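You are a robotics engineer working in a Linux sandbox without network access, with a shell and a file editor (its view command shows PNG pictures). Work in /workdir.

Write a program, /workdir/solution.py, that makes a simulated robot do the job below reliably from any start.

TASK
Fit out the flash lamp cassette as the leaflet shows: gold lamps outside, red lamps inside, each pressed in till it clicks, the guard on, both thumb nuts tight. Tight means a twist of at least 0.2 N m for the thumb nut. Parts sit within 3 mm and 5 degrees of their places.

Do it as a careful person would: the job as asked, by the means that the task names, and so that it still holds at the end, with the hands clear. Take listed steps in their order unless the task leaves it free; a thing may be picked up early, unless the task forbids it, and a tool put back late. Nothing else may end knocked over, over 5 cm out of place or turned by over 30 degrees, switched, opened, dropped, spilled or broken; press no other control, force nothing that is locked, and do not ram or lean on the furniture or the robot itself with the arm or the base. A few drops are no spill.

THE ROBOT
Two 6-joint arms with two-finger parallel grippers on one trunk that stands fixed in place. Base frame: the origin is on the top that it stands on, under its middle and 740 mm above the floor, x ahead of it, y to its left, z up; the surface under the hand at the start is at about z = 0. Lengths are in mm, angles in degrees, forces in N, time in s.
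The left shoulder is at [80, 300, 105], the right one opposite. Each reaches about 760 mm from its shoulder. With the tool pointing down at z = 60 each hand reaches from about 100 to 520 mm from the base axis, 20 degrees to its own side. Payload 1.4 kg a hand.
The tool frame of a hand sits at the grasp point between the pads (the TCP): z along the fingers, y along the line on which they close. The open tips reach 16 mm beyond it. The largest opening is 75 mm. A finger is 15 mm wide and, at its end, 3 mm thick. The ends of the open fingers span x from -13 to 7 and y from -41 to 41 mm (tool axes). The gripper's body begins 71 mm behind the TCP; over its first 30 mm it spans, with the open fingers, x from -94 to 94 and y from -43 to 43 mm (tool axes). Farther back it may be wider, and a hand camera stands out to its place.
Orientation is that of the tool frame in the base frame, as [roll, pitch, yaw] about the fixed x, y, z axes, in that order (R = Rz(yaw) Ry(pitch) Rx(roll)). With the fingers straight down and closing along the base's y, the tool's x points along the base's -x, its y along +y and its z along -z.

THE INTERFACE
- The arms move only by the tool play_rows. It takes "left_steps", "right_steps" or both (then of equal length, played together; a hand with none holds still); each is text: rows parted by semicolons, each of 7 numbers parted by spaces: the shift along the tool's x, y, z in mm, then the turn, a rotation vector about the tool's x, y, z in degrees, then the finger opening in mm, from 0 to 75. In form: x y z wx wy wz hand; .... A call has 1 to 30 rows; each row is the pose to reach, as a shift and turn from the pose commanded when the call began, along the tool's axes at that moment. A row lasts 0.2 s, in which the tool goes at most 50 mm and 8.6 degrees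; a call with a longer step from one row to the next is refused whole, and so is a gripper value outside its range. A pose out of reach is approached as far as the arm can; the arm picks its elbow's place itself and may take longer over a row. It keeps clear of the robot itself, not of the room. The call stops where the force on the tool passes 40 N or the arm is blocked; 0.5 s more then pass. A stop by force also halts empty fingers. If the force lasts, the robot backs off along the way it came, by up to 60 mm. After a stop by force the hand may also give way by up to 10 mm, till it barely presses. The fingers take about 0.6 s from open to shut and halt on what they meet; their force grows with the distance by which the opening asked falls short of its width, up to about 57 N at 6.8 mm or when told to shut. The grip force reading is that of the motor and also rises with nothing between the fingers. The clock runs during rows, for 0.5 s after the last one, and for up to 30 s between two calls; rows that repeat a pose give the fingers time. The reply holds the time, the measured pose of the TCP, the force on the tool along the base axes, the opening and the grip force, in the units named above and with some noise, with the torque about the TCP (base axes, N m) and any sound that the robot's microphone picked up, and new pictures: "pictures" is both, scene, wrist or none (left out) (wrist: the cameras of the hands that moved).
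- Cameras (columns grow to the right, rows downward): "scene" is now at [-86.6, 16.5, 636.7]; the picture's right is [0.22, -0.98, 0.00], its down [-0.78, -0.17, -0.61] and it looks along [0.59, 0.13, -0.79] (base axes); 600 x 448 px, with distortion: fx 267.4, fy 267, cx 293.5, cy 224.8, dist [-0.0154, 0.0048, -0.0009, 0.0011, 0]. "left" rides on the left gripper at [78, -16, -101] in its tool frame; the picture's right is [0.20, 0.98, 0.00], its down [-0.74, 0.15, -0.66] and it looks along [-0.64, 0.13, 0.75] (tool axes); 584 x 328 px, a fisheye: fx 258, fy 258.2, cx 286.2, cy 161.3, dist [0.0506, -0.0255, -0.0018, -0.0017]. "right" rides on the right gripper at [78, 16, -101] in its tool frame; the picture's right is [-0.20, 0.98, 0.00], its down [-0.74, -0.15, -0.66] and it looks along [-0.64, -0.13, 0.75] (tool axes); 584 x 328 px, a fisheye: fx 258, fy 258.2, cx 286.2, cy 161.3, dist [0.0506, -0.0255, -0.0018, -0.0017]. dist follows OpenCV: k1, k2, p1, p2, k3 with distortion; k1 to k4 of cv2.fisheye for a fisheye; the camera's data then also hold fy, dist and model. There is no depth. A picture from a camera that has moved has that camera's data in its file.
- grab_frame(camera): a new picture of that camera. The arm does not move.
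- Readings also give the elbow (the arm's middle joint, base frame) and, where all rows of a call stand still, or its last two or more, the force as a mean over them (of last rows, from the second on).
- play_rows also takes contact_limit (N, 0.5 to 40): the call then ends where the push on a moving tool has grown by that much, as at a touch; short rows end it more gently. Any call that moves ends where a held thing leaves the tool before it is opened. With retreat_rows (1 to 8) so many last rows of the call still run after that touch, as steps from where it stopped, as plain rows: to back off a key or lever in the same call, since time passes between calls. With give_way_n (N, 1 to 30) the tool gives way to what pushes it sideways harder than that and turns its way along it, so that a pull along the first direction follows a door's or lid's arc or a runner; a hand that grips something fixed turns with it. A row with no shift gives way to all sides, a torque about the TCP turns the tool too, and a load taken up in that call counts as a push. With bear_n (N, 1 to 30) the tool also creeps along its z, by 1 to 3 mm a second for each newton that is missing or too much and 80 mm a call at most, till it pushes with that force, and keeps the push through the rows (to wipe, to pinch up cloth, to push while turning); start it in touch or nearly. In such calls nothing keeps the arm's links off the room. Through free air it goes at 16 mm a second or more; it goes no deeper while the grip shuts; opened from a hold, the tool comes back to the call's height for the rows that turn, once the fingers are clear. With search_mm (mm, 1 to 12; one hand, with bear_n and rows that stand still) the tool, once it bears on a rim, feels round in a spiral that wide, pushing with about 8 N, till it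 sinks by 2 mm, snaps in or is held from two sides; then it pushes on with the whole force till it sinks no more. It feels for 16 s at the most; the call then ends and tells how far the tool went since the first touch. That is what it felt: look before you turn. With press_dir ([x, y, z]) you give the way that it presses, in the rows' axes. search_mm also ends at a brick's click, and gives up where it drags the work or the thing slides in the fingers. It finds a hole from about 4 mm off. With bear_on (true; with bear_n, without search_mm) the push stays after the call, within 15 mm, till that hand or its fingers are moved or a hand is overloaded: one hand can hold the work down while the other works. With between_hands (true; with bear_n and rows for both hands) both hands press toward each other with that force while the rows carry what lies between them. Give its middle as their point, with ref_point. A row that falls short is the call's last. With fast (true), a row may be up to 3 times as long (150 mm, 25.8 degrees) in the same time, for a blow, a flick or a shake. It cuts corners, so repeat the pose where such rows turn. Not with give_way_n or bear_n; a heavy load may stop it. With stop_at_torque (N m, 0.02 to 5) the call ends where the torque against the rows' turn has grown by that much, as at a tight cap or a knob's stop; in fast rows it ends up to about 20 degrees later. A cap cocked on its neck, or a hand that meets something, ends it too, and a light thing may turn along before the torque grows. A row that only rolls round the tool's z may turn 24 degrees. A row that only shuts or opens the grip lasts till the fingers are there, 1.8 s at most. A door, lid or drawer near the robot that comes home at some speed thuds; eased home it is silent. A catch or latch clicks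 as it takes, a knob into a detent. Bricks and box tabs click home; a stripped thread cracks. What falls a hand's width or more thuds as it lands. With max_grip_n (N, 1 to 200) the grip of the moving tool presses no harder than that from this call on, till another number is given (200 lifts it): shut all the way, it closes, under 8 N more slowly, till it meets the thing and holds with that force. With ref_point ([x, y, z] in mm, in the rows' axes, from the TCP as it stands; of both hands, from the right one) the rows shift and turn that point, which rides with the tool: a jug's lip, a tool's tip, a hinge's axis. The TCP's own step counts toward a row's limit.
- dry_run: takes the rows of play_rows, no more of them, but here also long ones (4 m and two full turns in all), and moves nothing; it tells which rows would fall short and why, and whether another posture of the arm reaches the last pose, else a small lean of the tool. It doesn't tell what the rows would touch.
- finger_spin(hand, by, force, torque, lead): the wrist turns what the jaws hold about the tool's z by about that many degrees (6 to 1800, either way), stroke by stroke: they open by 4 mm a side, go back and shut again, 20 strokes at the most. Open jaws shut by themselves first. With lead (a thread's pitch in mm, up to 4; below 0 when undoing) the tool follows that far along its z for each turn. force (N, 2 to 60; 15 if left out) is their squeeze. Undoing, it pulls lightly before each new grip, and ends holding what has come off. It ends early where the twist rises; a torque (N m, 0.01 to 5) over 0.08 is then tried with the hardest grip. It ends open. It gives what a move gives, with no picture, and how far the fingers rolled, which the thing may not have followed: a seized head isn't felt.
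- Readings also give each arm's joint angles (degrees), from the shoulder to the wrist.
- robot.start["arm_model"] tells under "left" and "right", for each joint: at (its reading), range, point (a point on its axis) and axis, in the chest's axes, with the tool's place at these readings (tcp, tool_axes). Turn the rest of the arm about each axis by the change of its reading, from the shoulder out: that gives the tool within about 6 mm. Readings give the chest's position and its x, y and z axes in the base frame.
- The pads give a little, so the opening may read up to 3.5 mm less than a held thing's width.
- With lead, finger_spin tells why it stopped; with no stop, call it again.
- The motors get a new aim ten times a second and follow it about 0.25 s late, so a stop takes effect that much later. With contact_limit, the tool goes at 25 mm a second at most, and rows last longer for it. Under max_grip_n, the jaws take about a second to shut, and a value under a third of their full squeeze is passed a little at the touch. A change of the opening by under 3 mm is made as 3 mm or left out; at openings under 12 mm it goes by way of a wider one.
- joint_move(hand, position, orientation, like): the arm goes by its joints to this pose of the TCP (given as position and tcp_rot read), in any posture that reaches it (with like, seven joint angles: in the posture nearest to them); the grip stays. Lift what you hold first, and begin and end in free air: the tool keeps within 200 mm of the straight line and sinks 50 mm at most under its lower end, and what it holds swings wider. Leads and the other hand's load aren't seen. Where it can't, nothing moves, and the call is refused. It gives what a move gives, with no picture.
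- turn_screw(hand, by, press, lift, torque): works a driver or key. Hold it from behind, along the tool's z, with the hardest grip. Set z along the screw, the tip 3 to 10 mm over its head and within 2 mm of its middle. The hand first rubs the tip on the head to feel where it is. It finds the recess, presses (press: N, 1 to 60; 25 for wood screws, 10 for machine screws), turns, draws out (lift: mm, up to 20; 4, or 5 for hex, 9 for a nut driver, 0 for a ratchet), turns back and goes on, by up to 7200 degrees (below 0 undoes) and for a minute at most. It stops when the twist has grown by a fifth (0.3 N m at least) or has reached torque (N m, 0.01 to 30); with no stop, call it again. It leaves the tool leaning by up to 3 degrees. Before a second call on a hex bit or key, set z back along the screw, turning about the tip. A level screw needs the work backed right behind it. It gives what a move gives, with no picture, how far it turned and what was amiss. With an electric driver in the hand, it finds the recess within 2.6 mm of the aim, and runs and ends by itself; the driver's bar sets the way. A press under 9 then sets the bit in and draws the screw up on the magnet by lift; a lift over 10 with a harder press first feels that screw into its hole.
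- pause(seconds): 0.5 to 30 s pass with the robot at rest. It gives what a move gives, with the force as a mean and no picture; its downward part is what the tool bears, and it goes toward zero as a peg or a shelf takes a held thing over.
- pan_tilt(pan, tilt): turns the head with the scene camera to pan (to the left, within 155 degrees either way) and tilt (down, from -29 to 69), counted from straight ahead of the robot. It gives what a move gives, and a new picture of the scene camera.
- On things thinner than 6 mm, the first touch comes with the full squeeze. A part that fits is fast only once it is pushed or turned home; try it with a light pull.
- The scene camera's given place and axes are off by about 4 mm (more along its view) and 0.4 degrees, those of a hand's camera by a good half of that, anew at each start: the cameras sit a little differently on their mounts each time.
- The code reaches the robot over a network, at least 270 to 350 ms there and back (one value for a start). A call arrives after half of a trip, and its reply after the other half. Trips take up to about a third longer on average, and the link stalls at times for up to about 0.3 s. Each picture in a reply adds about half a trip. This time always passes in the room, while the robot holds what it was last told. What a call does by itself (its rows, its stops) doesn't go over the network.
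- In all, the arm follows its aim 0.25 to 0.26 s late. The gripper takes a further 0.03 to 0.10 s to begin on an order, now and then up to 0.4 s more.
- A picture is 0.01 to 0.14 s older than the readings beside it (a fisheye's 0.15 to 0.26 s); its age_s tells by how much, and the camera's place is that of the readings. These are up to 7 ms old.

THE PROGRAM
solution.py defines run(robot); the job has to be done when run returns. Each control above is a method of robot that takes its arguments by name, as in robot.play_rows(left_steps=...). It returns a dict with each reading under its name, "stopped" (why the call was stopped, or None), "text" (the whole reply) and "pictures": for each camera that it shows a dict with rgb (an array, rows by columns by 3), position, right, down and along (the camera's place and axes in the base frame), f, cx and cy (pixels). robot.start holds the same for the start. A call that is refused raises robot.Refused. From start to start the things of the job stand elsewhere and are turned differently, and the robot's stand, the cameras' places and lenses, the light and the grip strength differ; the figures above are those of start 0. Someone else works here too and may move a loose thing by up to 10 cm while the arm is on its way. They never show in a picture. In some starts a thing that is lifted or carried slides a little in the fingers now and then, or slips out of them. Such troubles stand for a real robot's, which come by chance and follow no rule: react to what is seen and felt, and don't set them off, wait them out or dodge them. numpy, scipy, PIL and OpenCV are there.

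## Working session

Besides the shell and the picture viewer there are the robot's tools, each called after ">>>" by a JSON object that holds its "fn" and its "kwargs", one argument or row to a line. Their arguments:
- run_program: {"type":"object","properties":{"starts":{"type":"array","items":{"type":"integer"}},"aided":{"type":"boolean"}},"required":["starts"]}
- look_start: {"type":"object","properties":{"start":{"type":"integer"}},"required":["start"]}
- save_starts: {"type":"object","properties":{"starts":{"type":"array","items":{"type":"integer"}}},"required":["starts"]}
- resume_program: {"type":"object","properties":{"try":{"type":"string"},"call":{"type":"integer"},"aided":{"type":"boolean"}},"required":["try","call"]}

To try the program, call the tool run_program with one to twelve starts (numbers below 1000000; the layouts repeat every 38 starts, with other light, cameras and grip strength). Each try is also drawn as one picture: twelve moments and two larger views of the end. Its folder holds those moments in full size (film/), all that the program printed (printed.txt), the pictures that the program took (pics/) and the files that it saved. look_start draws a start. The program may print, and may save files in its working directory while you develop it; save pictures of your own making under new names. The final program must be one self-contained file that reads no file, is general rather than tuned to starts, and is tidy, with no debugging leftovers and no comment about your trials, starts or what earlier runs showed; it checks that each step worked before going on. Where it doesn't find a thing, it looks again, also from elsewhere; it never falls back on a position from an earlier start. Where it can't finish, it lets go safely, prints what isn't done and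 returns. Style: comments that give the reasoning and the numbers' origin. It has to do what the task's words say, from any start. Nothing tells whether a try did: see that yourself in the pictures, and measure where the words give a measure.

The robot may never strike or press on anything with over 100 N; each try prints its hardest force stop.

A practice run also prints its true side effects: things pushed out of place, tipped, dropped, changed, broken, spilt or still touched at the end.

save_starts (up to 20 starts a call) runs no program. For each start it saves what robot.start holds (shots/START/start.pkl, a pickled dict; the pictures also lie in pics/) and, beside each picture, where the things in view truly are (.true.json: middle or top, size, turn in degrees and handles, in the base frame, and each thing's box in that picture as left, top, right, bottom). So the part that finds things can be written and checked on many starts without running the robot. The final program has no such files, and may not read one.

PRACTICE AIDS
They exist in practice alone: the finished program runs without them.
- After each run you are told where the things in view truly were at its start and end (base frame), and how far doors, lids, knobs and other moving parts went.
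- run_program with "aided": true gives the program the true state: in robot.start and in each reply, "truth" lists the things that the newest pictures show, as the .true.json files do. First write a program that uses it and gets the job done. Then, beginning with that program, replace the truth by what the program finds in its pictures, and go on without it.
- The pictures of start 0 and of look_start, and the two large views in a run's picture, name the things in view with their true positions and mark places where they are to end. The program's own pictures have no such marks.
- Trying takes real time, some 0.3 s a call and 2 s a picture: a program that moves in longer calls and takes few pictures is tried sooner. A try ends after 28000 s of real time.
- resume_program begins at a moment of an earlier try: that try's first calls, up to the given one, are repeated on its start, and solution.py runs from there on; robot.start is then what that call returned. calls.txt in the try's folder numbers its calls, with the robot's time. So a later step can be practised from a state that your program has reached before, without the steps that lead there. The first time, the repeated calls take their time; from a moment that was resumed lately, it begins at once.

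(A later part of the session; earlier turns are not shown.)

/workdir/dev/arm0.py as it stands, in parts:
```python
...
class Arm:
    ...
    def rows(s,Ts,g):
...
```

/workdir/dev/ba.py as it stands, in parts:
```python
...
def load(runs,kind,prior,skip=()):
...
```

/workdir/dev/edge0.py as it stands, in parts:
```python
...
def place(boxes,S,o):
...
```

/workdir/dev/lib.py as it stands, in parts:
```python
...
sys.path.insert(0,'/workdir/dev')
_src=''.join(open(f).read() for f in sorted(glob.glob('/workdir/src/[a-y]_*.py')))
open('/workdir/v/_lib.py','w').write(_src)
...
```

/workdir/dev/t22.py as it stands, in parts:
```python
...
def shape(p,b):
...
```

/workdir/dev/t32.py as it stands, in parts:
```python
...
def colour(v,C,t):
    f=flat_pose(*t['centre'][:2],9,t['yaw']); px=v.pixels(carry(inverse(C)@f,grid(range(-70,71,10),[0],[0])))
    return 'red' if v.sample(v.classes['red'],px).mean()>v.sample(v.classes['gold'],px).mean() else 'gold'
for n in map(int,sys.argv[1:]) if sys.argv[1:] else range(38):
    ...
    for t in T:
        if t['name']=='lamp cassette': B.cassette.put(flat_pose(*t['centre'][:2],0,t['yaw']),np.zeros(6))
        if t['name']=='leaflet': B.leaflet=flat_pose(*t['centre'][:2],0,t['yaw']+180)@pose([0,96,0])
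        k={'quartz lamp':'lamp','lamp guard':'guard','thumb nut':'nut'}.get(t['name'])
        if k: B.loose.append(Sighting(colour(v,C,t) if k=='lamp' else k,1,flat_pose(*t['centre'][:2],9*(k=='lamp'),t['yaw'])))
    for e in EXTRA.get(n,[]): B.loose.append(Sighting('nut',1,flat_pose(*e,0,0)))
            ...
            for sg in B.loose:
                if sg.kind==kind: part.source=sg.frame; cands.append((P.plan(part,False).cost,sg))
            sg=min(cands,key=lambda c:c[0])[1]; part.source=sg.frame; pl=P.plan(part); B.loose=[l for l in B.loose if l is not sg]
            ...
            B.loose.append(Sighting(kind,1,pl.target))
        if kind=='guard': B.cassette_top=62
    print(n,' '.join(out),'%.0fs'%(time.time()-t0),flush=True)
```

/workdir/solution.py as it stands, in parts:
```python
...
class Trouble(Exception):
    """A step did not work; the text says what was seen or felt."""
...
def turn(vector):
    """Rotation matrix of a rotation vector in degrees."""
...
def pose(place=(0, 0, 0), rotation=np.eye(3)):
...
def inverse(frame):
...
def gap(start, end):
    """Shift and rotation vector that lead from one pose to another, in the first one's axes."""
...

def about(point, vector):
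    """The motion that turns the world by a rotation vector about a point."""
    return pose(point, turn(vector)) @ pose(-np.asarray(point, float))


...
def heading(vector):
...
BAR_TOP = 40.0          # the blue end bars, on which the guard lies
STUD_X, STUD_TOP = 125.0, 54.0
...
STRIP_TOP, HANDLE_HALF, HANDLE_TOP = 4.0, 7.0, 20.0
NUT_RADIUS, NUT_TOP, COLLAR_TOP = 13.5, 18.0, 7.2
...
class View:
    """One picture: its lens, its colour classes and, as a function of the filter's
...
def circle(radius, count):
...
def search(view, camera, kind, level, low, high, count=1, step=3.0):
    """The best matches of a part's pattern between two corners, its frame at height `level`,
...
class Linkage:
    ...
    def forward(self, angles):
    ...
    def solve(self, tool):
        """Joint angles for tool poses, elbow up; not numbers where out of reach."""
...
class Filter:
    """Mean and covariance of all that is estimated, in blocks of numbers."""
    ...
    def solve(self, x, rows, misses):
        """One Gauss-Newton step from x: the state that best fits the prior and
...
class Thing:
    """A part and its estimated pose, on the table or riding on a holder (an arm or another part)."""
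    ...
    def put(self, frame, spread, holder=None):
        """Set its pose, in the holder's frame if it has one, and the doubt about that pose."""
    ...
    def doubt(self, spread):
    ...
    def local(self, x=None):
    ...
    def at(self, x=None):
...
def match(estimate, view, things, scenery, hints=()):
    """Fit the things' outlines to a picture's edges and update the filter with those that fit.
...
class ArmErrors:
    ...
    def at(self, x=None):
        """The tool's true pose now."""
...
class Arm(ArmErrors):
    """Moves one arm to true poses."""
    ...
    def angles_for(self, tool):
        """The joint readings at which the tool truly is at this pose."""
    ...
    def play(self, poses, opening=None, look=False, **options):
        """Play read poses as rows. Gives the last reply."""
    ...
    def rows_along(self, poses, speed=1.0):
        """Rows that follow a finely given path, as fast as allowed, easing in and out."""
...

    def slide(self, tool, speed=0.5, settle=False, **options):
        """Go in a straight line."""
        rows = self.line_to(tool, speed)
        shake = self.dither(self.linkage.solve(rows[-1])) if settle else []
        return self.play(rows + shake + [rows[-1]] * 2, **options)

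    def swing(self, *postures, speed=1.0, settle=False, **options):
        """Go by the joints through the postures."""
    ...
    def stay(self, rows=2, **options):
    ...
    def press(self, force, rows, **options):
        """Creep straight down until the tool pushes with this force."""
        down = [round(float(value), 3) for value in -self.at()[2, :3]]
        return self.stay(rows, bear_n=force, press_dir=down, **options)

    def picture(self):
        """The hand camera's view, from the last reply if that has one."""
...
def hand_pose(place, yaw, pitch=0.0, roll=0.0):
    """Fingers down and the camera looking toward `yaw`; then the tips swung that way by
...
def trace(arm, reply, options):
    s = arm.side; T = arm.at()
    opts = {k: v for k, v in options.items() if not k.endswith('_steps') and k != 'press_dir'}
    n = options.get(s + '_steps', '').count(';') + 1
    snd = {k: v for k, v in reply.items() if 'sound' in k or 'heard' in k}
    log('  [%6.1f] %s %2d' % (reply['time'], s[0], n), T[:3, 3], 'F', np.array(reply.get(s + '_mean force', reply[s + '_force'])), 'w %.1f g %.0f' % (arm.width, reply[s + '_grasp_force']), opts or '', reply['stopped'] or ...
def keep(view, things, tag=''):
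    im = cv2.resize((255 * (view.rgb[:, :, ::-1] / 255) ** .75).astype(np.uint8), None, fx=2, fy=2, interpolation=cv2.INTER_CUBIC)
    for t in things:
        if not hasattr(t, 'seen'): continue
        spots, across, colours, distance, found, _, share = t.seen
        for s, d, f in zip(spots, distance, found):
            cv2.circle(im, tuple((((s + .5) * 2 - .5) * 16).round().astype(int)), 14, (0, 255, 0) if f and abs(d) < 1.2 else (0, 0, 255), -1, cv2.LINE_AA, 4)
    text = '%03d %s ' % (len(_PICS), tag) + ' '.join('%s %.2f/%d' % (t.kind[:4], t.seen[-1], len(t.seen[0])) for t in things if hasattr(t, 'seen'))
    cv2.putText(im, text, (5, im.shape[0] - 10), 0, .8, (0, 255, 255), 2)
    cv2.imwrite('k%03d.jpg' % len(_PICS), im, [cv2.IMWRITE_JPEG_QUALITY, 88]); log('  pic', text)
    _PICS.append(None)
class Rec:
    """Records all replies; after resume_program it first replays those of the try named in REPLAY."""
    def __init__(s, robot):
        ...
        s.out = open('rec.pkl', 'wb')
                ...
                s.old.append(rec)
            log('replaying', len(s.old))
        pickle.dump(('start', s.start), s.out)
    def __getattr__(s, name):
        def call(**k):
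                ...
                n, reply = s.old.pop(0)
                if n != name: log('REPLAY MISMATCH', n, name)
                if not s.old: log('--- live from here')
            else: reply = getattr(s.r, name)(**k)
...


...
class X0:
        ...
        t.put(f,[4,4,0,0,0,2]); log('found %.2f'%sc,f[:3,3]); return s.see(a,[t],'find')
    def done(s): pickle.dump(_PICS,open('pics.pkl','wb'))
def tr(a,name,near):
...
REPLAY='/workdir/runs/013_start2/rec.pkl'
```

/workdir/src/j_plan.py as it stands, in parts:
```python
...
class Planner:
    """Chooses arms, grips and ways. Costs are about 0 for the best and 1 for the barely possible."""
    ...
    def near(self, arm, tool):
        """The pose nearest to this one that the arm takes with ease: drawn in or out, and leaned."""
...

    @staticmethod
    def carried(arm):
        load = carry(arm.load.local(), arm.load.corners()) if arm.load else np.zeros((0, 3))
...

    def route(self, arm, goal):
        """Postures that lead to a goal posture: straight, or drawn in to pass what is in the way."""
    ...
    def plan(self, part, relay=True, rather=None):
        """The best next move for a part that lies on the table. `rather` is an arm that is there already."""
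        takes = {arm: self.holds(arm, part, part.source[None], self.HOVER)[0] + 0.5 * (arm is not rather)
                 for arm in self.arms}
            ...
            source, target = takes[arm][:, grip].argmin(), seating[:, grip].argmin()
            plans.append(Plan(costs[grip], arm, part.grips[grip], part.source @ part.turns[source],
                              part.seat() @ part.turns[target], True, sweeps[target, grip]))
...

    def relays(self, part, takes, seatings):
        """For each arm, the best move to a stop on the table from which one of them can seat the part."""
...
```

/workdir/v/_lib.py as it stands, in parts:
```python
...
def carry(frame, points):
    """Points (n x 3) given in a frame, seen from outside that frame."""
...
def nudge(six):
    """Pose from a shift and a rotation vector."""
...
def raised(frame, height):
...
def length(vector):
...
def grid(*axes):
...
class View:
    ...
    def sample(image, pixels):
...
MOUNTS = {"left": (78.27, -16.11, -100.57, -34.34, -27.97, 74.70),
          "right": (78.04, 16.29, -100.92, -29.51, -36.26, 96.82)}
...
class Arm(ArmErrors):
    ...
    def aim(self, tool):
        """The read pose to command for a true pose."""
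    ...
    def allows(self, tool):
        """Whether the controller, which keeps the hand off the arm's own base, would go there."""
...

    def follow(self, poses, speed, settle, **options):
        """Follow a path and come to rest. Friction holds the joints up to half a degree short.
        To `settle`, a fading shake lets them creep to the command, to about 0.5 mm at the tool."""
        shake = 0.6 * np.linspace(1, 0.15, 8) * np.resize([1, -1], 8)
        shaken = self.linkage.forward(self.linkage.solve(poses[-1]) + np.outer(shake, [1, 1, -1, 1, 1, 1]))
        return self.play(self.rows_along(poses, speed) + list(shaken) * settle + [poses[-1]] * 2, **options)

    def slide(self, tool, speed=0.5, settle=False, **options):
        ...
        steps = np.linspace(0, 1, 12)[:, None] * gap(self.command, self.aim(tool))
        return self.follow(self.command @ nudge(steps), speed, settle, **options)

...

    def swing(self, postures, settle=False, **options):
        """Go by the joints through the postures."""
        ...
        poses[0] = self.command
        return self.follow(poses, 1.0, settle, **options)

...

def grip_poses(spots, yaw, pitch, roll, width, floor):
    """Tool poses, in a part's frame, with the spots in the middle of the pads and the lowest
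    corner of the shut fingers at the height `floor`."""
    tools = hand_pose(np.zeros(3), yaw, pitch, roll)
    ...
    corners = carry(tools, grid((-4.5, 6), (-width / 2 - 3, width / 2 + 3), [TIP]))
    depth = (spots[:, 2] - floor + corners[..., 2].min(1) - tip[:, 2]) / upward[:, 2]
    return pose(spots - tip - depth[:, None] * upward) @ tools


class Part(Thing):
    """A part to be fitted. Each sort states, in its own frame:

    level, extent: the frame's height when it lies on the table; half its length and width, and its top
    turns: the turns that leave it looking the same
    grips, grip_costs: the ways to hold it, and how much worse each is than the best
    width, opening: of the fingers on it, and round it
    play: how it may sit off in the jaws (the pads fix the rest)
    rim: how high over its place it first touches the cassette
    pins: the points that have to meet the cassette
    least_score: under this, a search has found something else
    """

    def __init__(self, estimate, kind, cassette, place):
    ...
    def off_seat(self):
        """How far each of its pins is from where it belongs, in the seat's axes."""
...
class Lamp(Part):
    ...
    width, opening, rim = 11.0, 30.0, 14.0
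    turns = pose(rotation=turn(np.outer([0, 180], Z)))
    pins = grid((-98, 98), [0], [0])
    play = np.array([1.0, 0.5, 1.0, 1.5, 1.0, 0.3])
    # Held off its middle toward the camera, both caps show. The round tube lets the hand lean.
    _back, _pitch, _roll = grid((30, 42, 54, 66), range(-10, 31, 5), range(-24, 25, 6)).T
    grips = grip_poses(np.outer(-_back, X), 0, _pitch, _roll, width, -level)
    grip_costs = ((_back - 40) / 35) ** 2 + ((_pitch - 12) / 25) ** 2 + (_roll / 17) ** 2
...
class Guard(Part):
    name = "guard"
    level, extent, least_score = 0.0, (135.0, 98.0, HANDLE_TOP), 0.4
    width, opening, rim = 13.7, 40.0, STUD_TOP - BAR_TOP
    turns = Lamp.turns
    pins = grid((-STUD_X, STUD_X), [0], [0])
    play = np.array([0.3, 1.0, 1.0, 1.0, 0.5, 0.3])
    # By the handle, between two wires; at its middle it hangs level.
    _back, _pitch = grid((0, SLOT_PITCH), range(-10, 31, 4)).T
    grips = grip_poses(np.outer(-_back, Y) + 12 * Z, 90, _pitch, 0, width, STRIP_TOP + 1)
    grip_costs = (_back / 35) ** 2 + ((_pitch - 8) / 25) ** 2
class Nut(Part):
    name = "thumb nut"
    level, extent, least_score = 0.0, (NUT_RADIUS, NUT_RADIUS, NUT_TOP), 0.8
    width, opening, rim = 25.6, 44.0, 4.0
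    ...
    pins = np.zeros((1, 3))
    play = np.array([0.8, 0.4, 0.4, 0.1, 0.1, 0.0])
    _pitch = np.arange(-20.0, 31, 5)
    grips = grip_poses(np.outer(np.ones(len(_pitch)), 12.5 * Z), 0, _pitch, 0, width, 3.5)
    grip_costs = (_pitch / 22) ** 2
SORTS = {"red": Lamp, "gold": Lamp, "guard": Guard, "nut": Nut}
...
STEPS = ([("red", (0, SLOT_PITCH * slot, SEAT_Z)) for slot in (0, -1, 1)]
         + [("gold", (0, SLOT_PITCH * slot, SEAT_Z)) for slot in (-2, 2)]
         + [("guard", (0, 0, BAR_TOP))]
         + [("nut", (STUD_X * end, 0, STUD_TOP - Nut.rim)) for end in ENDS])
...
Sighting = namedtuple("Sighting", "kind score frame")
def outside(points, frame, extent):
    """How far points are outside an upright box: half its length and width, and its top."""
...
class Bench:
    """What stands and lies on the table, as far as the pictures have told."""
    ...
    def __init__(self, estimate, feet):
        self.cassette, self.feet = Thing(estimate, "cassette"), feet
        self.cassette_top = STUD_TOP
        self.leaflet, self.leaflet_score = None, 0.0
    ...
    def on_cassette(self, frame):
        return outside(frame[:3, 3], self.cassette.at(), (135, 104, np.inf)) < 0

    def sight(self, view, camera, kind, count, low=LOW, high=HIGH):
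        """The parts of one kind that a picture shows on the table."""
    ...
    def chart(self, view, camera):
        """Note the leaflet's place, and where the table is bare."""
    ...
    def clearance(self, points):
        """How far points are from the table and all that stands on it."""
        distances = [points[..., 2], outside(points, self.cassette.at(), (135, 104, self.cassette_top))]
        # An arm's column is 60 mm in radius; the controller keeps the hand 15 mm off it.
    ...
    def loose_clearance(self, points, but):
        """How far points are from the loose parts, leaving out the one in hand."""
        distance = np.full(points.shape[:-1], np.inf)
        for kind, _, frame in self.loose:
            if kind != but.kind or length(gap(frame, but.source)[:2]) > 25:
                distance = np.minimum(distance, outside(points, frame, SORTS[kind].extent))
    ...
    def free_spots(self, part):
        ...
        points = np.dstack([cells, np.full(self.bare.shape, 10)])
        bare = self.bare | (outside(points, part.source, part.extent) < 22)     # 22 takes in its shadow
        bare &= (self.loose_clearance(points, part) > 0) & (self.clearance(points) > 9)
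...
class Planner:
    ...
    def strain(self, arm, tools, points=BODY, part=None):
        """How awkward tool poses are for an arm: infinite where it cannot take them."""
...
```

```bash
cd /workdir; cat > dev/sub.py <<'E'
def sub(path, old, new):
    path='/workdir/src/'+path if '/' not in path else path
    import glob; path=glob.glob(path+'*')[0] if not path.endswith('.py') else path
    s=open(path).read(); assert s.count(old)==1,(path,old,s.count(old)); open(path,'w').write(s.replace(old,new))
E
python3 - <<'E'
import sys; sys.path.insert(0,'dev'); from sub import sub
sub('j_','''# The hand's lowest corners in the tool's axes: the gripper's body, and the camera behind it.
BODY = np.concatenate([grid((-94, -45, 5), (-43, 43), [-71]), grid((50, 94), (-38, 38), (-80, -125))])

''','')
sub('g_','''        self.load = None
''','''        self.load = None
        # The hand's corners in the tool's axes: those of the gripper's body and of the camera's case.
        self.body = np.concatenate([grid((-94, -45, 5), (-43, 43), [-71]),
                                    carry(nudge(MOUNTS[side]), grid((-21, 21), (-21, 21), (-23, 0)))])
''')
sub('j_','def strain(self, arm, tools, points=BODY, part=None):','def strain(self, arm, tools, points, part=None):')
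sub('j_','''        # Nearer than 135 mm to the base's axis, the wrist meets the upper arm.
        room = np.minimum(room, (length((wrist - arm.linkage.foot)[..., :2]) - 125) / 5)''','''        # Nearer than 125 mm to the base's axis, the wrist meets the upper arm.
        room = np.minimum(room, (length((wrist - arm.linkage.foot)[..., :2]) - 115) / 5)''')
sub('j_','carry(tools, BODY) - carry(tool, BODY)','carry(tools, arm.body) - carry(tool, arm.body)')
sub('j_','np.concatenate([BODY, finger_tips','np.concatenate([arm.body, finger_tips')
sub('j_','np.maximum(self.strain(arm, tools, part=part), self.strain(arm, raised(tools, rise)))','np.maximum(self.strain(arm, tools, arm.body, part), self.strain(arm, raised(tools, rise), arm.body))')
sub('i_','''        # An arm's column is 60 mm in radius; the controller keeps the hand 15 mm off it.
        distances += [length((points - foot)[..., :2]) - 75 for foot in self.feet]''','''        distances += [length((points - foot)[..., :2]) - 58 for foot in self.feet]      # the arms' columns''')
E
python3 dev/t32.py 2>&1 | tail -40
```

```text
0 reL0.5(10) reL0.6(20) reR2.3(30,-18 b54) goL0.5(10) goL0.7(20,6) guL0.5(6) nuL0.6(-5 s190) nuL1.8(0 s190) 0s
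1 reL0.5(10) reL0.5(10) reL0.6(10,6) goR0.8(25) goL1.7(5,18) guL0.5(10) nuL0.5(0 s190) nuL0.6(5 s190) 0s
2 reL0.5(10) reR0.5(10) reR0.8(20 b54) goR0.5(10) goR1.0(25,-6) guL0.5(10) nuL0.5(0 s190) nu>L2.3(0) nuR0.8(10 s190) 1s
3 reR0.5(10) reR0.5(10) reR0.6(20) goR0.5(10) goR1.0(25,-6) guL0.8(22) nuL0.7(5 s190) nu>L2.8(-20) nuR0.7(5 s190) 0s
4 reL0.5(10) reR0.5(15) reR1.1(25,-6 b54) goL0.5(10) goL0.9(15,6 b54) guL0.5(6) nuL0.5(0 s190) nuL1.0(10 s180) 0s
5 reL0.5(10) reL0.5(10) reR1.0(10,12) goR0.5(10) goR0.7(20,6) guL0.5(6) nuL0.5(0 s190) nuL2.7(10 s130) 0s
6 reR0.5(10) reR0.5(10) reR0.5(10) goL0.5(10) goR0.5(10) guL0.6(14) nuR5.4(30 s50) nuL0.5(0 s190) 1s
7 reL0.5(10) reL0.7(15,6) reL0.7(20,6) goL0.5(15) go>R2.0(15) goL0.5(10) guL0.5(6) nuL0.5(0 s190) nu>L3.4(-10) nuL0.9(10 s190) 1s
8 reL0.5(10) reL0.5(10) reR1.5(25,-12 b54) goL0.5(10) goL0.9(15,6 b54) guL0.5(6) nuL0.5(0 s190) nuL1.8(5 s190) 0s
9 reL0.5(10) reL0.5(10) reR0.8(25) goL0.5(10) goL0.5(10) guL0.5(6) nuL0.5(0 s190) nuL0.5(0 s190) 0s
10 reL0.5(10) reR0.5(10) reR0.9(25,-6) goR0.5(10) goR0.5(15) guL0.5(10) nuL0.5(0 s190) nu>L2.0(0) nuR0.5(0 s190) 0s
Traceback (most recent call last):
  File "/workdir/dev/t32.py", line 28, in <module>
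    sg=min(cands,key=lambda c:c[0])[1]; part.source=sg.frame; pl=P.plan(part); B.loose=[l for l in B.loose if l is not sg]
       ~~~^^^^^^^^^^^^^^^^^^^^^^^^^
ValueError: min() iterable argument is empty
```

```bash
cd /workdir; python3 - <<'E'
import sys; sys.path.insert(0,'dev'); from sub import sub
sub('dev/t32.py',"""    return 'red' if v.sample(v.classes['red'],px).mean()>v.sample(v.classes['gold'],px).mean() else 'gold'""","""    return v.sample(v.classes['red'],px).mean()-v.sample(v.classes['gold'],px).mean()""")
sub('dev/t32.py',"Sighting(colour(v,C,t) if","Sighting(('red' if colour(v,C,t)>=sorted(colour(v,C,u) for u in T if u['name']=='quartz lamp')[2] else 'gold') if")
E
python3 dev/t32.py $(seq 11 37) 2>&1 | tail -40
```

```text
Traceback (most recent call last):
  File "/workdir/dev/t32.py", line 28, in <module>
    sg=min(cands,key=lambda c:c[0])[1]; part.source=sg.frame; pl=P.plan(part); B.loose=[l for l in B.loose if l is not sg]
       ~~~^^^^^^^^^^^^^^^^^^^^^^^^^
ValueError: min() iterable argument is empty
```

```bash
cd /workdir; sed -i 's/^            sg=min(cands/            if not cands: out.append("NONE"); break\n            sg=min(cands/' dev/t32.py; python3 dev/t32.py $(seq 11 37) 2>&1 | tail -40
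```

```text
11 reR0.5(10) reR0.5(10) reR0.5(10) goR0.5(10) NONE guL0.7(18) nuR0.7(0 s190) nuL1.9(20 s160) 0s
12 reL0.5(10) reR0.5(15) reR0.5(10) goR0.6(20) goR0.7(10,-6) guL0.5(6) nuR0.6(5 s190) nuL0.5(0 s190) 0s
13 reR0.5(10) reR0.5(10) reR1.1(5,-6) goL0.5(10) goR0.5(10) guL0.6(14) nuL3.8(30 s80) nuL0.6(5 s190) 1s
14 reR0.5(10) reR0.5(10) reR0.5(10) goR0.5(10) goR0.6(10,-6) guL0.5(10) nuL0.5(0 s190) nuR0.6(5 s190) 0s
15 reL0.5(10) reR0.5(10) reR1.0(15,-12) goR0.5(10) goR1.1(25,-6 b54) guL0.5(6) nuL0.5(0 s190) nuR1.1(15 s190) 0s
16 reL0.5(10) reL0.7(20,6) reL2.1(25,12) goL0.5(10) goL0.8(20,6) guL0.5(6) nuL0.5(0 s190) nu>L2.6(-20) nuL0.6(5 s190) 1s
17 reR0.5(10) reR0.5(10) reL0.5(15) NONE NONE guL0.5(6) nuR0.6(5 s190) nuL0.5(0 s190) 0s
18 reL0.5(10) reL0.7(20,6) reL2.2(30,18) goL0.5(10) go>R2.0(10) goL0.5(10) guL1.1(-10) nuL0.5(0 s190) nuL1.4(15 s170) 1s
19 reL0.5(10) reL0.8(5,6) reR1.5(30,-12) goL0.5(10) goL1.9(25,18) guL0.5(6) nuL0.5(0 s190) nuL0.6(5 s190) 0s
20 reL0.5(10) reL0.5(10) reL2.4(30,18 b54) goL0.5(10) goL0.6(20) guL0.5(6) nuL0.5(0 s190) nu>L3.6(-10) nuL1.5(15 s140) 1s
21 reL0.5(10) reR0.6(20) reR0.8(25) goL0.5(10) goR1.0(25,-6) guL0.5(6) nuL0.6(5 s190) nuL0.8(5 s190) 0s
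22 reR0.5(10) reR0.5(10) reR0.7(10,6) goL0.5(10) goR0.6(20) guL0.5(6) nuL0.9(10 s190) nuL0.5(0 s190) 0s
23 reL0.5(10) reL0.5(10) reL0.6(20) goR1.1(15,12) go>R2.1(20,-6) goL0.5(10) guL0.5(6) nuL0.5(0 s190) nuL2.6(20 s120) 1s
24 reL0.5(10) reL0.8(25) reR2.3(30,18 b54) goR0.6(15,6) go>R2.0(10) goL0.5(10) guL0.5(6) nuL0.5(0 s190) nuL2.6(25 s110) 1s
25 reL0.5(10) reL0.6(5) re>R2.6(10,-18) reL0.5(10) goL0.5(10) goL0.5(10) guL0.7(18) nuL0.5(0 s190) nuL0.6(0 s190) 1s
26 reL0.5(10) reL0.5(15) reR0.8(20,6) goL0.5(10) goR0.5(15) guL1.1(26) nuL0.6(5 s190) nuL0.5(0 s190) 0s
27 reR0.9(25,6) reR0.6(20) re>R2.5(25,-12) reL0.5(10) goL0.5(10) goL1.5(20,12) guL0.5(6) nuL0.5(0 s190) nu>L3.8(-10) nuL1.9(20 s130) 1s
28 reL0.7(20,6) reR0.6(20) re>R2.2(20,6 b54) reL0.5(10) goL0.5(10) goR2.2(30,-18) guL0.5(6) nuL0.5(0 s190) nuL2.4(20 s120) 1s
29 reL0.5(10) reR0.6(20) reR0.6(10,6) goR0.9(25,6) goR0.5(10) guL0.5(6) nuL2.8(25 s100) nuL0.5(0 s190) 1s
30 reR0.5(10) reR0.5(10) reR0.5(10) goR0.5(10) goR0.5(10) guL0.5(6) nuR0.5(0 s190) nuL1.9(20 s130) 0s
31 reR0.5(15) reR0.5(15) reR0.6(20) goL0.5(10) goL0.5(10) guL0.5(6) nuL0.5(0 s190) nuL1.0(0 s190) 0s
32 reR0.5(10) reR0.6(10) reR1.2(30 b54) goR0.5(10) goR0.6(15) guL0.5(6) nuL0.5(0 s190) nuL1.7(15 s120) 0s
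33 reL0.5(10) reR0.5(10) reR1.2(20 b54) goR0.5(10) goR0.9(25,-6) guL0.5(10) nuL0.6(5 s190) nuR0.8(10 s190) 0s
34 reL0.5(10) reR0.5(10) reR0.5(10) goR0.5(10) goR0.5(10) guL0.7(18) nuL0.6(5 s190) nuR5.2(30 s50) 1s
35 reL0.5(10) reL0.5(15) reR0.5(10) goL0.5(10) goR0.6(10,-6) guL0.5(6) nuL0.5(0 s190) nuL1.1(-15 s190) 0s
36 reL0.5(10) reR0.5(10) reR0.6(20) goL0.5(10) goR0.7(20,-6) guL0.5(6) nuL0.5(0 s190) nuR0.6(5 s190) 0s
37 reR0.5(10) reR0.5(10) reR0.7(20,-6) goR0.5(10) goR0.5(10) guL0.5(6) nuL0.5(0 s190) nuL0.7(0 s190) 0s
```

```bash
cd /workdir; python3 - <<'E'
import sys; sys.path.insert(0,'dev'); from sub import sub
sub('h_','''def grip_poses(spots, yaw, pitch, roll, width, floor):
    """Tool poses, in a part's frame, with the spots in the middle of the pads and the lowest
    corner of the shut fingers at the height `floor`."""''','''def grip_poses(spots, yaw, pitch, roll, width, level):
    """Tool poses, in a part's frame, with the spots in the middle of the pads and the shut
    fingers' tips on the table, `level` below. The table thus fixes how deep the grip is."""''')
sub('h_',"spots[:, 2] - floor +","spots[:, 2] + level +")
sub('h_',"_roll, width, -level)","_roll, width, level)")
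sub('h_',"width, STRIP_TOP + 1)","width, level)")
sub('h_',"0, width, 3.5)","0, width, level)")
sub('h_',"np.arange(-20.0, 31, 5)","np.arange(-20.0, 41, 5)")
sub('h_','''class Part(Thing):
    """A part to be fitted. Each sort states, in its own frame:

    level, extent: the frame's height when it lies on the table; half its length and width, and its top
    turns: the turns that leave it looking the same
    grips, grip_costs: the ways to hold it, and how much worse each is than the best
    width, opening: of the fingers on it, and round it
    play: how it may sit off in the jaws (the pads fix the rest)
    rim: how high over its place it first touches the cassette
    pins: the points that have to meet the cassette
    least_score: under this, a search has found something else
    """
''','''class Piece(Thing):
    """A thing of the job. Each sort states, in its own frame:

    level: the frame's height when it lies on the table
    extent: half its length and width, and its top
    turns: the turns that leave it looking the same
    least_score: a search that scores less has found something else
    """
    level, turns = 0.0, pose(rotation=turn(np.outer([0, 180], Z)))

    def alike(self, frame):
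        """Of the poses that look like this one, the nearest to its own."""
        frames = frame @ self.turns
        return frames[length(gap(self.at(), frames)[:, 3:]).argmin()]


class Cassette(Piece):
    extent, least_score = (135.0, 104.0, STUD_TOP), 0.35


class Part(Piece):
    """A piece to be fitted. Each sort also states:

    grips, grip_costs: the ways to hold it, and how much worse each is than the best
    width, opening: of the fingers on it, and round it
    play: how far it may sit off in the jaws, as a shift and a turn
    rim: how high over its place it first touches the cassette
    pins: the points that have to meet the cassette
    """
''')
sub('h_','''    turns = pose(rotation=turn(np.outer([0, 180], Z)))
    pins = grid((-98''','''    pins = grid((-98''')
sub('h_',"    turns = Lamp.turns\n","")
sub('h_',"level, extent, least_score = 0.0, (135.0, 98.0, HANDLE_TOP), 0.4","extent, least_score = (135.0, 98.0, HANDLE_TOP), 0.4")
sub('h_',"level, extent, least_score = 0.0, (NUT_RADIUS, NUT_RADIUS, NUT_TOP), 0.8","extent, least_score = (NUT_RADIUS, NUT_RADIUS, NUT_TOP), 0.8")
sub('h_',"90, _pitch, 0, width, level)","90, _pitch, 0, width, 0)")
sub('h_',"0, _pitch, 0, width, level)","0, _pitch, 0, width, 0)")
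sub('h_',"play = np.array([1.0, 0.5, 1.0, 1.5, 1.0, 0.3])","play = np.array([2.0, 0.5, 0.8, 1.5, 0.7, 0.4])")
sub('h_',"play = np.array([0.3, 1.0, 1.0, 1.0, 0.5, 0.3])","play = np.array([0.4, 2.0, 0.5, 0.7, 0.7, 0.4])")
sub('h_',"play = np.array([0.8, 0.4, 0.4, 0.1, 0.1, 0.0])","play = np.array([2.0, 0.4, 0.3, 0.1, 0.1, 0.0])")
sub('i_','Thing(estimate, "cassette"), feet\n        self.cassette_top = STUD_TOP','Cassette(estimate, "cassette"), feet')
sub('i_',"outside(frame[:3, 3], self.cassette.at(), (135, 104, np.inf)) < 0","outside(frame[:3, 3], self.cassette.at(), self.cassette.extent) < 0")
sub('i_',"(135, 104, self.cassette_top))]","self.cassette.extent)]")
sub('i_','''        distance = np.full(points.shape[:-1], np.inf)
        for kind, _, frame in self.loose:
            if kind != but.kind or length(gap(frame, but.source)[:2]) > 25:''','''        distance, own = np.full(points.shape[:-1], np.inf), but.at()
        for kind, _, frame in self.loose:
            if kind != but.kind or apart(frame, own) > 25:''')
sub('i_',"outside(points, part.source, part.extent)","outside(points, part.at(), part.extent)")
sub('a_','''def about(point''','''def apart(one, other):
    """The level distance between two poses."""
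    return length((one - other)[..., :2, 3])


def about(point''')
import re
s=open('src/j_plan.py').read().replace('part.source[None]','part.at()[None]').replace('part.source @','part.at() @'); open('src/j_plan.py','w').write(s)
sub('g_','''    def follow(self, poses, speed, settle, **options):
        """Follow a path and come to rest. Friction holds the joints up to half a degree short.
        To `settle`, a fading shake lets them creep to the command, to about 0.5 mm at the tool."""
        shake = 0.6 * np.linspace(1, 0.15, 8) * np.resize([1, -1], 8)
        shaken = self.linkage.forward(self.linkage.solve(poses[-1]) + np.outer(shake, [1, 1, -1, 1, 1, 1]))
        return self.play(self.rows_along(poses, speed) + list(shaken) * settle + [poses[-1]] * 2, **options)
''','''    def arrive(self, rows, settle=False, **options):
        """Play rows and come to rest. Friction holds the joints up to half a degree short.
        To `settle`, a fading shake lets them creep to the command, to about 0.5 mm at the tool."""
        shake = 0.6 * np.linspace(1, 0.15, 8) * np.resize([1, -1], 8)
        shaken = self.linkage.forward(self.linkage.solve(rows[-1]) + np.outer(shake, [1, 1, -1, 1, 1, 1]))
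        return self.play(rows + list(shaken) * settle + [rows[-1]] * 2, **options)
''')
sub('g_','''    def slide(self, tool, speed=0.5, settle=False, **options):''','''    def slide(self, tool, speed=0.5, **options):''')
sub('g_','''return self.follow(self.command @ nudge(steps), speed, settle, **options)''','''return self.arrive(self.rows_along(self.command @ nudge(steps), speed), **options)''')
sub('g_','def swing(self, postures, settle=False, **options):','def swing(self, postures, **options):')
sub('g_','return self.follow(poses, 1.0, settle, **options)','return self.arrive(self.rows_along(poses, 1.0), **options)')
sub('e_','''    @staticmethod
    def linearise''','''    def guesses(self, count):
        """The mean, and some other likely states."""
        values, vectors = np.linalg.eigh(self.cov)
        draws = np.random.default_rng(0).normal(size=(count, len(self.x)))
        return [self.x, *(self.x + draws * np.sqrt(np.abs(values)) @ vectors.T)]

    @staticmethod
    def linearise''')
E
cat > src/k_job.py <<'E'


# ---------------------------------------------------------------- the job

SEEN_FROM_AFAR = np.array([8, 8, 0.3, 0.1, 0.1, 3])     # the scene camera's errors; the table fixes the rest
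MOVED = np.array([60, 60, 0, 0, 0, 25])                 # someone may move a thing by up to 10 cm


class Job:
    CARRY = 85      # height of a carried part: just over the cassette, so that it cannot fall far
    SINK = 4        # a command this far beyond a touch pushes with 1 to 2 N (the arm gives 2.5 mm per N)

    def __init__(self, robot):
        self.robot, self.estimate = robot, Filter()
        self.arms = [Arm(robot, side, self.estimate) for side in ("left", "right")]
        self.bench = Bench(self.estimate, [arm.linkage.foot for arm in self.arms])
        self.planner, self.cassette = Planner(self.bench, self.arms), self.bench.cassette
        self.parts = [SORTS[kind](self.estimate, kind, self.cassette, place) for kind, place in STEPS]

    # ---- moving

    def travel(self, arm, tool, **options):
        arm.swing(self.planner.route(arm, arm.angles_for(tool)), **options)

    def cruise(self, arm, outward=55, roll=0, **options):
        """Draw an arm in and turn it outward: out of the other's way and the scene camera's view."""
        goal = arm.cruise + np.array([-outward * np.sign(arm.linkage.foot[1]), 0, 0, 0, 0, roll])
        if options or np.abs(goal - arm.angles).max() > 5:
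            arm.swing(self.planner.route(arm, goal), **options)

    def make_way(self, worker=None):
        for arm in self.arms:
            if arm is not worker:
                self.cruise(arm)

    def rise(self, arm, **options):
        """Go straight up out of touch, then on to where the arm can travel."""
        arm.slide(raised(arm.at(), Planner.HOVER))
        lowest = carry(arm.at(), self.planner.carried(arm))[:, 2].min()
        arm.slide(self.planner.near(arm, raised(arm.at(), max(self.CARRY - 10 - lowest, 0))), 1.0, **options)

    # ---- looking

    def scenery(self):
        return [self.cassette] + [part for part in self.parts if part.holder]

    def see(self, arm, things):
        """Fit things near their estimated poses in the hand's picture, and give those that fitted."""
        view = arm.picture()
        good = match(self.estimate, view, things, self.scenery())
        keep(self, arm, view, things, 'see')  # DEV
        return good

    def find(self, arm, piece, guesses=0):
        """Search the hand's picture for a piece within 12 cm of its last place, and fit it.
        While the arm's errors are unknown, search under several guesses of them."""
        view, last, hints = arm.picture(), piece.at(), []
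        for x in self.estimate.guesses(guesses):
            camera = view.camera(x)
            for score, frame in search(view, camera, piece.kind, piece.level, last[:2, 3] - 120, last[:2, 3] + 120, 2):
                if score > piece.least_score and (piece is self.cassette or not self.bench.on_cassette(frame)):
                    hints.append((apart(frame, last) / 2000 - score, inverse(camera) @ piece.alike(frame)))
        hints.sort(key=lambda hint: hint[0])
        log('find', piece.kind, [round(-hint[0], 2) for hint in hints[:4]])  # DEV
        good = any(match(self.estimate, view, [piece], self.scenery(), [(piece, seen)]) for _, seen in hints[:3])
        keep(self, arm, view, [piece], 'find')  # DEV
        return good

    def take_stock(self, picture):
        """Note from a picture of the scene camera what is where."""
        axes = np.array([picture["right"], picture["down"], picture["along"]]).T
        camera = pose(picture["position"], Rotation.from_matrix(axes).as_matrix())
        view = View(picture, lambda state: camera, None)
        self.bench.chart(view, camera)
        score, frame = search(view, camera, "cassette", 0, (120, -400), (600, 450))[0]
        log('stock: cassette %.2f' % score, frame[:2, 3], 'leaflet %.2f' % self.bench.leaflet_score, self.bench.leaflet[:2, 3])  # DEV
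        if self.cassette.frame is None:
            self.cassette.put(frame, SEEN_FROM_AFAR)
        elif score > 0.7 and length(gap(self.cassette.at(), self.cassette.alike(frame)) / SEEN_FROM_AFAR.clip(3)) > 3:
            self.cassette.put(self.cassette.alike(frame), SEEN_FROM_AFAR)
        kinds = [part.kind for part in self.parts if not part.done]
        self.bench.loose = [sighting for kind in set(kinds)
                            for sighting in self.bench.sight(view, camera, kind, kinds.count(kind) + 1)]
        log('  ', ' '.join('%s %.2f %d,%d' % (kind, score, *frame[:2, 3]) for kind, score, frame in sorted(self.bench.loose, key=lambda s: s.kind)))  # DEV

    def looks(self, kind):
        """Sightings of a kind of part, from one look after another, ever more thorough."""
        pan, tilt = self.robot.start["head pan, tilt"]
        for aside, outward in ((0, 55), (35, 105), (-35, 105)):
            for arm in self.arms:
                self.cruise(arm, outward if aside * arm.linkage.foot[1] > 0 else 55)
            self.take_stock(self.robot.pan_tilt(pan=pan + aside, tilt=tilt)["pictures"]["scene"])
            yield [sighting for sighting in self.bench.loose if sighting.kind == kind]
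        # Only a hand's camera can see behind the arms' columns.
        for arm, outward, roll in itertools.product(self.arms, (60, -20), (-100, 100, 0)):
            self.make_way(arm)
            self.cruise(arm, outward, roll, opening=75, look=True)
            view = arm.picture()
            camera = view.camera(self.estimate.x)
            keep(self, arm, view, [], 'sweep')  # DEV
            yield self.bench.sight(view, camera, kind, 2, camera[:2, 3] - 330, camera[:2, 3] + 330)

    def calibrate(self, arm):
        """Learn an arm's errors from three unlike views of the cassette."""
        self.make_way(arm)
        fitted = 0
        for aside, pitch, height, back in ((0, 15, 200, 90), (-50, 10, 150, 60), (50, 10, 130, 60),
                                           (20, 20, 230, 130), (-20, 10, 170, 80)):
            middle = self.cassette.at()[:3, 3]
            bearing = heading(middle - arm.linkage.foot)
            tool = hand_pose(middle + turn(Z * bearing) @ (-back, 0, height), bearing + aside, pitch)
            self.travel(arm, self.planner.near(arm, tool), settle=True, look=True)
            fitted += bool(fitted and self.see(arm, [self.cassette])) or self.find(arm, self.cassette, guesses=10)
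            if fitted == 3:
                return
        raise Trouble(f"the {arm.side} hand's camera does not make out the cassette")

    def prepare(self):
        self.take_stock(self.robot.start["pictures"]["scene"])
        for arm in self.arms:
            self.see(arm, arm.fingers)      # tells how the camera sits on its mount
        for arm in self.arms:
            self.calibrate(arm)
            log('offsets', self.estimate.x[arm.offsets], 'stand', self.estimate.x[arm.stand], 'mount', self.estimate.x[arm.mount])  # DEV

    # ---- picking up and laying down

    def fetch(self, part):
        """Find a part of this one's kind and pick it up. Gives the plan for it."""
        def effort(sighting):
            part.put(sighting.frame, SEEN_FROM_AFAR)
            return min(self.planner.plan(part, relay=False).cost, 4) - 4 * sighting.score

        tried = []
        for sightings in self.looks(part.kind):
            for sighting in sorted(sightings, key=effort):
                if all(apart(sighting.frame, frame) > 20 for frame in tried):
                    tried.append(sighting.frame)
                    part.put(sighting.frame, SEEN_FROM_AFAR)
                    if plan := self.pick(part):
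                        return plan
        raise Trouble(f"no {part.name} was found within reach")

    def pick(self, part):
        """Look at a sighted part from close by and grip it. Gives None if it is not to be had."""
        plan = self.planner.plan(part)
        for _ in range(5):
            if np.isinf(plan.cost):
                break
            arm = plan.arm
            self.make_way(arm)
            lookout = raised(plan.source @ plan.grip, 90) @ pose(40 * X)
            self.travel(arm, self.planner.near(arm, lookout), opening=75, look=True)
            part.doubt(MOVED)
            if not self.find(arm, part):
                break
            plan = self.planner.allowed_plan(part, arm)
            logplan(part, plan)  # DEV
            if plan.arm is arm and np.isfinite(plan.cost):
                if self.grip(part, plan):
                    return plan
                self.rise(arm)
        return None

    def grip(self, part, plan):
        """Close in on a part that has just been found, and tell whether it is in the jaws."""
        arm = plan.arm
        part.put(plan.source, SEEN_FROM_AFAR.clip(0, 3))
        if plan.home:
            part.place = inverse(self.cassette.at()) @ plan.target
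        self.travel(arm, raised(plan.source @ plan.grip, Planner.HOVER), opening=part.opening, settle=True, look=True)
        if not self.see(arm, [part]):
            return False
        arm.slide(raised(part.at() @ plan.grip, -self.SINK), settle=True, free=False)
        arm.stay(opening=0, look=True)
        if abs(arm.width - part.width) > 2.5:
            arm.stay(opening=part.opening)
            return False
        part.put(inverse(plan.grip), part.play, arm)
        arm.load = part
        self.see(arm, [part])
        return True

    def let_go(self, arm, part):
        arm.load = None
        arm.stay(opening=part.opening)
        self.rise(arm)

    def lay_down(self, part, arm, tool):
        """Lay a held part on the table, with the tool at this pose."""
        self.travel(arm, self.planner.near(arm, raised(tool, self.CARRY - part.level)))
        self.travel(arm, raised(tool, Planner.HOVER))
        arm.slide(raised(tool, -self.SINK), free=False)
        part.put(tool @ part.local(), SEEN_FROM_AFAR)
        self.let_go(arm, part)

    # ---- fitting

    def watch(self, arm, part):
        """Measure a held part against the cassette. Either may have shifted since the last look."""
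        marks = [self.cassette] + [other for other in self.parts if other.done and other.kind == "guard"]
        part.doubt(part.play / 3)
        self.cassette.doubt([0.2, 0.2, 0, 0, 0, 0.05])
        good = self.see(arm, marks + [part])
        if part not in good:
            part.doubt(part.play * 5)
            if not self.see(arm, [part]):
                raise Trouble(f"the {part.name} is not where it should be in the jaws")
        if not set(marks) & set(good):
            self.cassette.doubt(MOVED)
            if not self.find(arm, self.cassette):
                raise Trouble("the cassette is not where it was")

    def hold_over(self, part, arm, height, **options):
        """Move a held part to this height over its seat, and give how far its pins then are from the seat."""
        arm.slide(raised(part.seat(), height) @ inverse(part.local()), settle=True, look=True, **options)
        self.watch(arm, part)
        log('over', height, part.off_seat().ravel(), 'in hand', gap(inverse(self.dev_grip), part.local()))  # DEV
        return part.off_seat()

    def lead_in(self, part, arm):
        """Steer a held part over its seat and let it down into the clips or onto the studs."""
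        over = raised(part.seat(), self.CARRY - part.place[2, 3]) @ inverse(part.local())
        self.travel(arm, self.planner.near(arm, over), look=True)
        self.watch(arm, part)
        for attempt in range(4):
            self.hold_over(part, arm, part.rim + 12)
            for _ in range(4):
                if length(self.hold_over(part, arm, part.rim + 4)[:, :2]).max() < 0.8:
                    break
            heights = self.hold_over(part, arm, -self.SINK / 2, speed=0.25, free=False)[:, 2]
            if heights.max() > part.rim / 2 and attempt:
                arm.press(4, 5, search_mm=4, look=True)
                self.watch(arm, part)
                heights = part.off_seat()[:, 2]
                arm.press(1, 15)
            if heights.max() < part.rim / 2:
                return
        raise Trouble(f"the {part.name} stays up on the rim of its place")

    def click_in(self, lamp, arm):
        """Press harder and harder until the clips are heard to take the lamp."""
        clicked = any(arm.press(force, 10).get("heard") for force in (10, 15, 20, 25, 30, 30))
        arm.press(1, 20, look=True)     # unwind the arm, or it would dive as the fingers open
        self.watch(arm, lamp)
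        log('clicked', clicked, lamp.off_seat().ravel())  # DEV
        if not clicked or length(lamp.off_seat()).max() > 3:
            raise Trouble(f"the {lamp.name} has not clicked in")

    def screw_down(self, nut, arm, plan):
        """Turn a nut clockwise, stroke by stroke, until it is tight."""
        def tool(angle):
            return about(nut.seat()[:3, 3], -Z * angle) @ nut.seat() @ grip

        def arc(start, end):
            return [arm.aim(tool(angle)) for angle in np.linspace(start, end, int(abs(end - start) / 20) + 2)[1:]]

        grip = raised(inverse(nut.local()), -self.SINK)     # a light push starts the thread
        frictions, probes = [], 0
        for _ in range(int(3600 / plan.sweep)):     # the thread has a little over six turns
            angle = 0
            while angle < plan.sweep - 5:
                if probes:
                    angle += 5
                    arm.play([arm.command] + [arm.aim(tool(angle))] * 3, opening=0, free=False)
                    twist = arm.twist() - np.median(frictions or 0.1)
                    log('probe', angle, 'twist %.2f' % twist)  # DEV
                    if twist > 0.3:
                        return
                    probes = 5 if twist > 0.1 else probes - 1
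                elif arm.arrive([arm.command] + arc(angle, plan.sweep), opening=0, free=False,
                                fast=True, stop_at_torque=0.15)["stopped"]:
                    angle, probes = (heading(tool(0)[:3, 1]) - heading(arm.at()[:3, 1]) + 20) % 360 - 20, 5
                else:
                    angle = plan.sweep
                    frictions.append(arm.twist())
                    log('friction %.2f' % frictions[-1])  # DEV
                if abs(arm.width - nut.width) > 2.5:
                    raise Trouble("the thumb nut is not between the fingers")
            arm.load = None
            nut.put(nut.place, [0.3, 0.3, 2, 0, 0, 0], self.cassette)
            grip = raised(plan.grip, -1.5)      # the tips stay 4.5 mm over the guard
            arm.arrive([arm.command] + arc(angle, 0), opening=nut.opening, fast=True, settle=True, look=True)
            self.see(arm, [thing for thing in self.scenery() if thing.kind in ("cassette", "guard")] + [nut])
        raise Trouble("the thumb nut turns without getting tight")

    def seat(self, part, plan):
        arm = plan.arm
        self.dev_grip = plan.grip  # DEV
        self.lead_in(part, arm)
        if part.kind == "nut":
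            self.screw_down(part, arm, plan)
            part.place = raised(part.place, BAR_TOP + STRIP_TOP - part.place[2, 3])
        elif part.kind == "guard":
            self.cassette.extent = (*self.cassette.extent[:2], BAR_TOP + STRIP_TOP + NUT_TOP)
        else:
            self.click_in(part, arm)
        part.put(part.place, [0.7, 0.7, 0.2, 0.1, 0.1, 0.3], self.cassette)
        part.done = True
        self.let_go(arm, part)

    def fit(self, part):
        """Fit one part, by way of the table if no single grip will do. After a mishap, begin anew."""
        for _ in range(6):
            plan = self.fetch(part)
            try:
                self.rise(plan.arm)
                if plan.home:
                    return self.seat(part, plan)
                self.lay_down(part, plan.arm, plan.target @ plan.grip)
            except Trouble as trouble:
                print(f"Trying again: {trouble}.")
                log('TROUBLE', trouble)  # DEV
                self.back_out(part, plan)
        raise Trouble(f"the {part.name} could not be fitted")

    def back_out(self, part, plan):
        """Get the hand clear, and lay a part that it still holds back where it lay."""
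        arm = plan.arm
        if arm.load:
            self.rise(arm)
            self.lay_down(part, arm, plan.source @ plan.grip)
        else:
            part.put(plan.source, SEEN_FROM_AFAR)
            self.let_go(arm, part)


def run(robot):
    robot = Rec(robot)  # DEV
    job = Job(robot)
    try:
        job.prepare()
        for part in job.parts:
            job.fit(part)
            log('DONE', part.name)  # DEV
        print("The cassette is fitted out.")
    except (Trouble, robot.Refused) as trouble:
        print(f"Stopped: {trouble}. Not fitted: {', '.join(part.name for part in job.parts if not part.done)}.")
        log('STOPPED', trouble)  # DEV
    job.make_way()
E
python3 - <<'E'
import sys; sys.path.insert(0,'/workdir/dev'); from sub import sub
sub('j_','''    def relays(self''','''    def allowed_plan(self, part, arm):
        """The best plan with an arm that is over the part. Close to its base, only the controller
        knows which poses it takes, so it is asked."""
        for _ in range(12):
            plan = self.plan(part, rather=arm)
            tool = plan.source @ plan.grip
            if (plan.arm is not arm or np.isinf(plan.cost) or apart(tool, pose(arm.linkage.foot)) > 240
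                    or arm.allows(tool) and arm.allows(raised(tool, self.HOVER))):
                return plan
            self.barred.append((arm, tool))
        return plan._replace(cost=np.inf)

    def relays(self''')
sub('/workdir/dev/t32.py',"part.source=sg.frame; cands","part.put(sg.frame,np.zeros(6)); cands")
sub('/workdir/dev/t32.py',"part.source=sg.frame; pl","part.put(sg.frame,np.zeros(6)); pl")
sub('/workdir/dev/t32.py',"B.cassette_top=62","B.cassette.extent=(135,104,62)")
E
cat > dev/devtools.py <<'E'


import pickle, time, os
np.set_printoptions(precision=1, suppress=True, linewidth=220)
_LOG = open('log.txt', 'w', buffering=1); _N = [0]; _PK = open('pics.pkl', 'wb')
NAMES = {'red': 'quartz lamp', 'gold': 'quartz lamp', 'guard': 'lamp guard', 'nut': 'thumb nut', 'cassette': 'lamp cassette'}
def log(*a): print(*a, file=_LOG)
def trace(arm, n, options):
    s = arm.side; T = arm.at(); reply = arm.reply
    opts = {k: v for k, v in options.items() if not k.endswith('_steps') and k != 'press_dir'}
    log('  [%6.1f] %s %2d' % (reply['time'], s[0], n), T[:3, 3], 'F', np.array(reply.get(s + '_mean force', reply[s + '_force'])), 'w %.1f g %.0f tw %.2f' % (arm.width, reply[s + '_grasp_force'], arm.twist()), opts or '', reply['stopped'] or '', reply.get('heard') or '')
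def logplan(part, plan):
    g = np.where((part.grips == plan.grip).all((1, 2)))[0][0]
    log('PLAN', part.kind, plan.arm.side, 'home' if plan.home else 'RELAY', 'cost %.1f' % plan.cost, {k: float(getattr(part, k)[g]) for k in ('_pitch', '_roll', '_back') if hasattr(part, k)}, plan.source[:2, 3], '->', plan.target[:2, 3], plan.sweep)
def true_things(reply, name):
    T = reply.get('truth')
    T = T['things'] if isinstance(T, dict) and 'things' in T else T
    if isinstance(T, dict): T = [t for v in T.values() for t in (v['things'] if isinstance(v, dict) else v)]
    return [t for t in (T or []) if t['name'] == name]
def keep(job, arm, view, things, tag=''):
    im = cv2.resize((255 * (view.rgb[:, :, ::-1] / 255) ** .75).astype(np.uint8), None, fx=2, fy=2, interpolation=cv2.INTER_CUBIC)
    for t in things:
        if not hasattr(t, 'seen'): continue
        spots, across, colours, distance, found, _, share = t.seen
        for s, d, f in zip(spots, distance, found):
            cv2.circle(im, tuple((((s + .5) * 2 - .5) * 16).round().astype(int)), 14, (0, 255, 0) if f and abs(d) < 1.2 else (0, 0, 255), -1, cv2.LINE_AA, 4)
    text = '%03d %s ' % (_N[0], tag) + ' '.join('%s %.2f/%d' % (t.kind[:4], t.seen[-1], len(t.seen[0])) for t in things if hasattr(t, 'seen'))
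    cv2.putText(im, text, (5, im.shape[0] - 10), 0, .8, (0, 255, 255), 2)
    cv2.imwrite('k%03d.jpg' % _N[0], im, [cv2.IMWRITE_JPEG_QUALITY, 80]); _N[0] += 1
    errs = []
    for t in things:
        L = true_things(arm.reply, NAMES.get(t.kind))
        if L:
            mid = carry(t.at(), np.array([[0, 0, {'cassette': 27, 'guard': 10, 'nut': 9}.get(t.kind, 0)]]))[0]
            u = min(L, key=lambda u: length(np.array(u['centre']) - mid))
            errs.append('%s true %s/%d/%d err %s' % (t.kind[:4], np.array(u['centre']).astype(int), u['yaw'], u['tilt'], mid - u['centre']))
    log('  pic', text, '|', ' '.join(errs))
    for t in things:
        if hasattr(t, 'seen'): del t.seen
class Rec:
    """Records all replies; after resume_program it first replays those of the try named in REPLAY."""
    def __init__(s, robot):
        s.r, s.Refused, s.start, s.old = robot, robot.Refused, robot.start, []
        s.out = open('rec.pkl', 'wb')
        if robot.start['time'] > 0.5:
            f = open(REPLAY, 'rb'); s.start = pickle.load(f)[1]
            while True:
                try: rec = pickle.load(f)
                except EOFError: break
                if rec[1].get('time', 0) > robot.start['time'] + .05: break
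                s.old.append(rec)
            log('replaying', len(s.old))
        pickle.dump(('start', s.start), s.out)
    def __getattr__(s, name):
        def call(**k):
            if s.old:
                n, reply = s.old.pop(0)[:2]
                if n != name: log('REPLAY MISMATCH', n, name)
                if not s.old: log('--- live from here')
            else: reply = getattr(s.r, name)(**k)
            pickle.dump((name, dict(reply), k), s.out); s.out.flush(); return reply
        return call
E
cat > dev/b.sh <<'E'
# dev build: bash dev/b.sh [RUN to replay]
cd /workdir; (cat src/[a-y]_*.py dev/devtools.py; echo "REPLAY='$(ls -d /workdir/runs/${1:-001}* | head -1)/rec.pkl'") > solution.py
E
python3 dev/t32.py 6 13 34 29 2>&1 | tail
```

```text
6 reR0.5(10) reR0.5(10) reR0.5(10) goL0.5(10) goR0.5(10) guL0.6(14) nuR4.5(35 s80) nuL0.5(0 s190) 1s
13 reR0.5(10) reR0.5(10) reR1.1(5,-6) goL0.5(10) goR0.5(10) guL0.5(10) nuL3.7(30 s80) nuL0.5(0 s190) 1s
34 reL0.5(10) reR0.5(10) reR0.5(10) goR0.5(10) goR0.5(10) guL0.7(18) nuL0.6(5 s190) nuR4.3(35 s90) 1s
29 reL0.5(10) reR0.6(20) reR0.6(10,6) goR0.9(25,6) goR0.5(10) guL0.5(6) nuL2.6(25 s110) nuL0.5(0 s190) 1s
```

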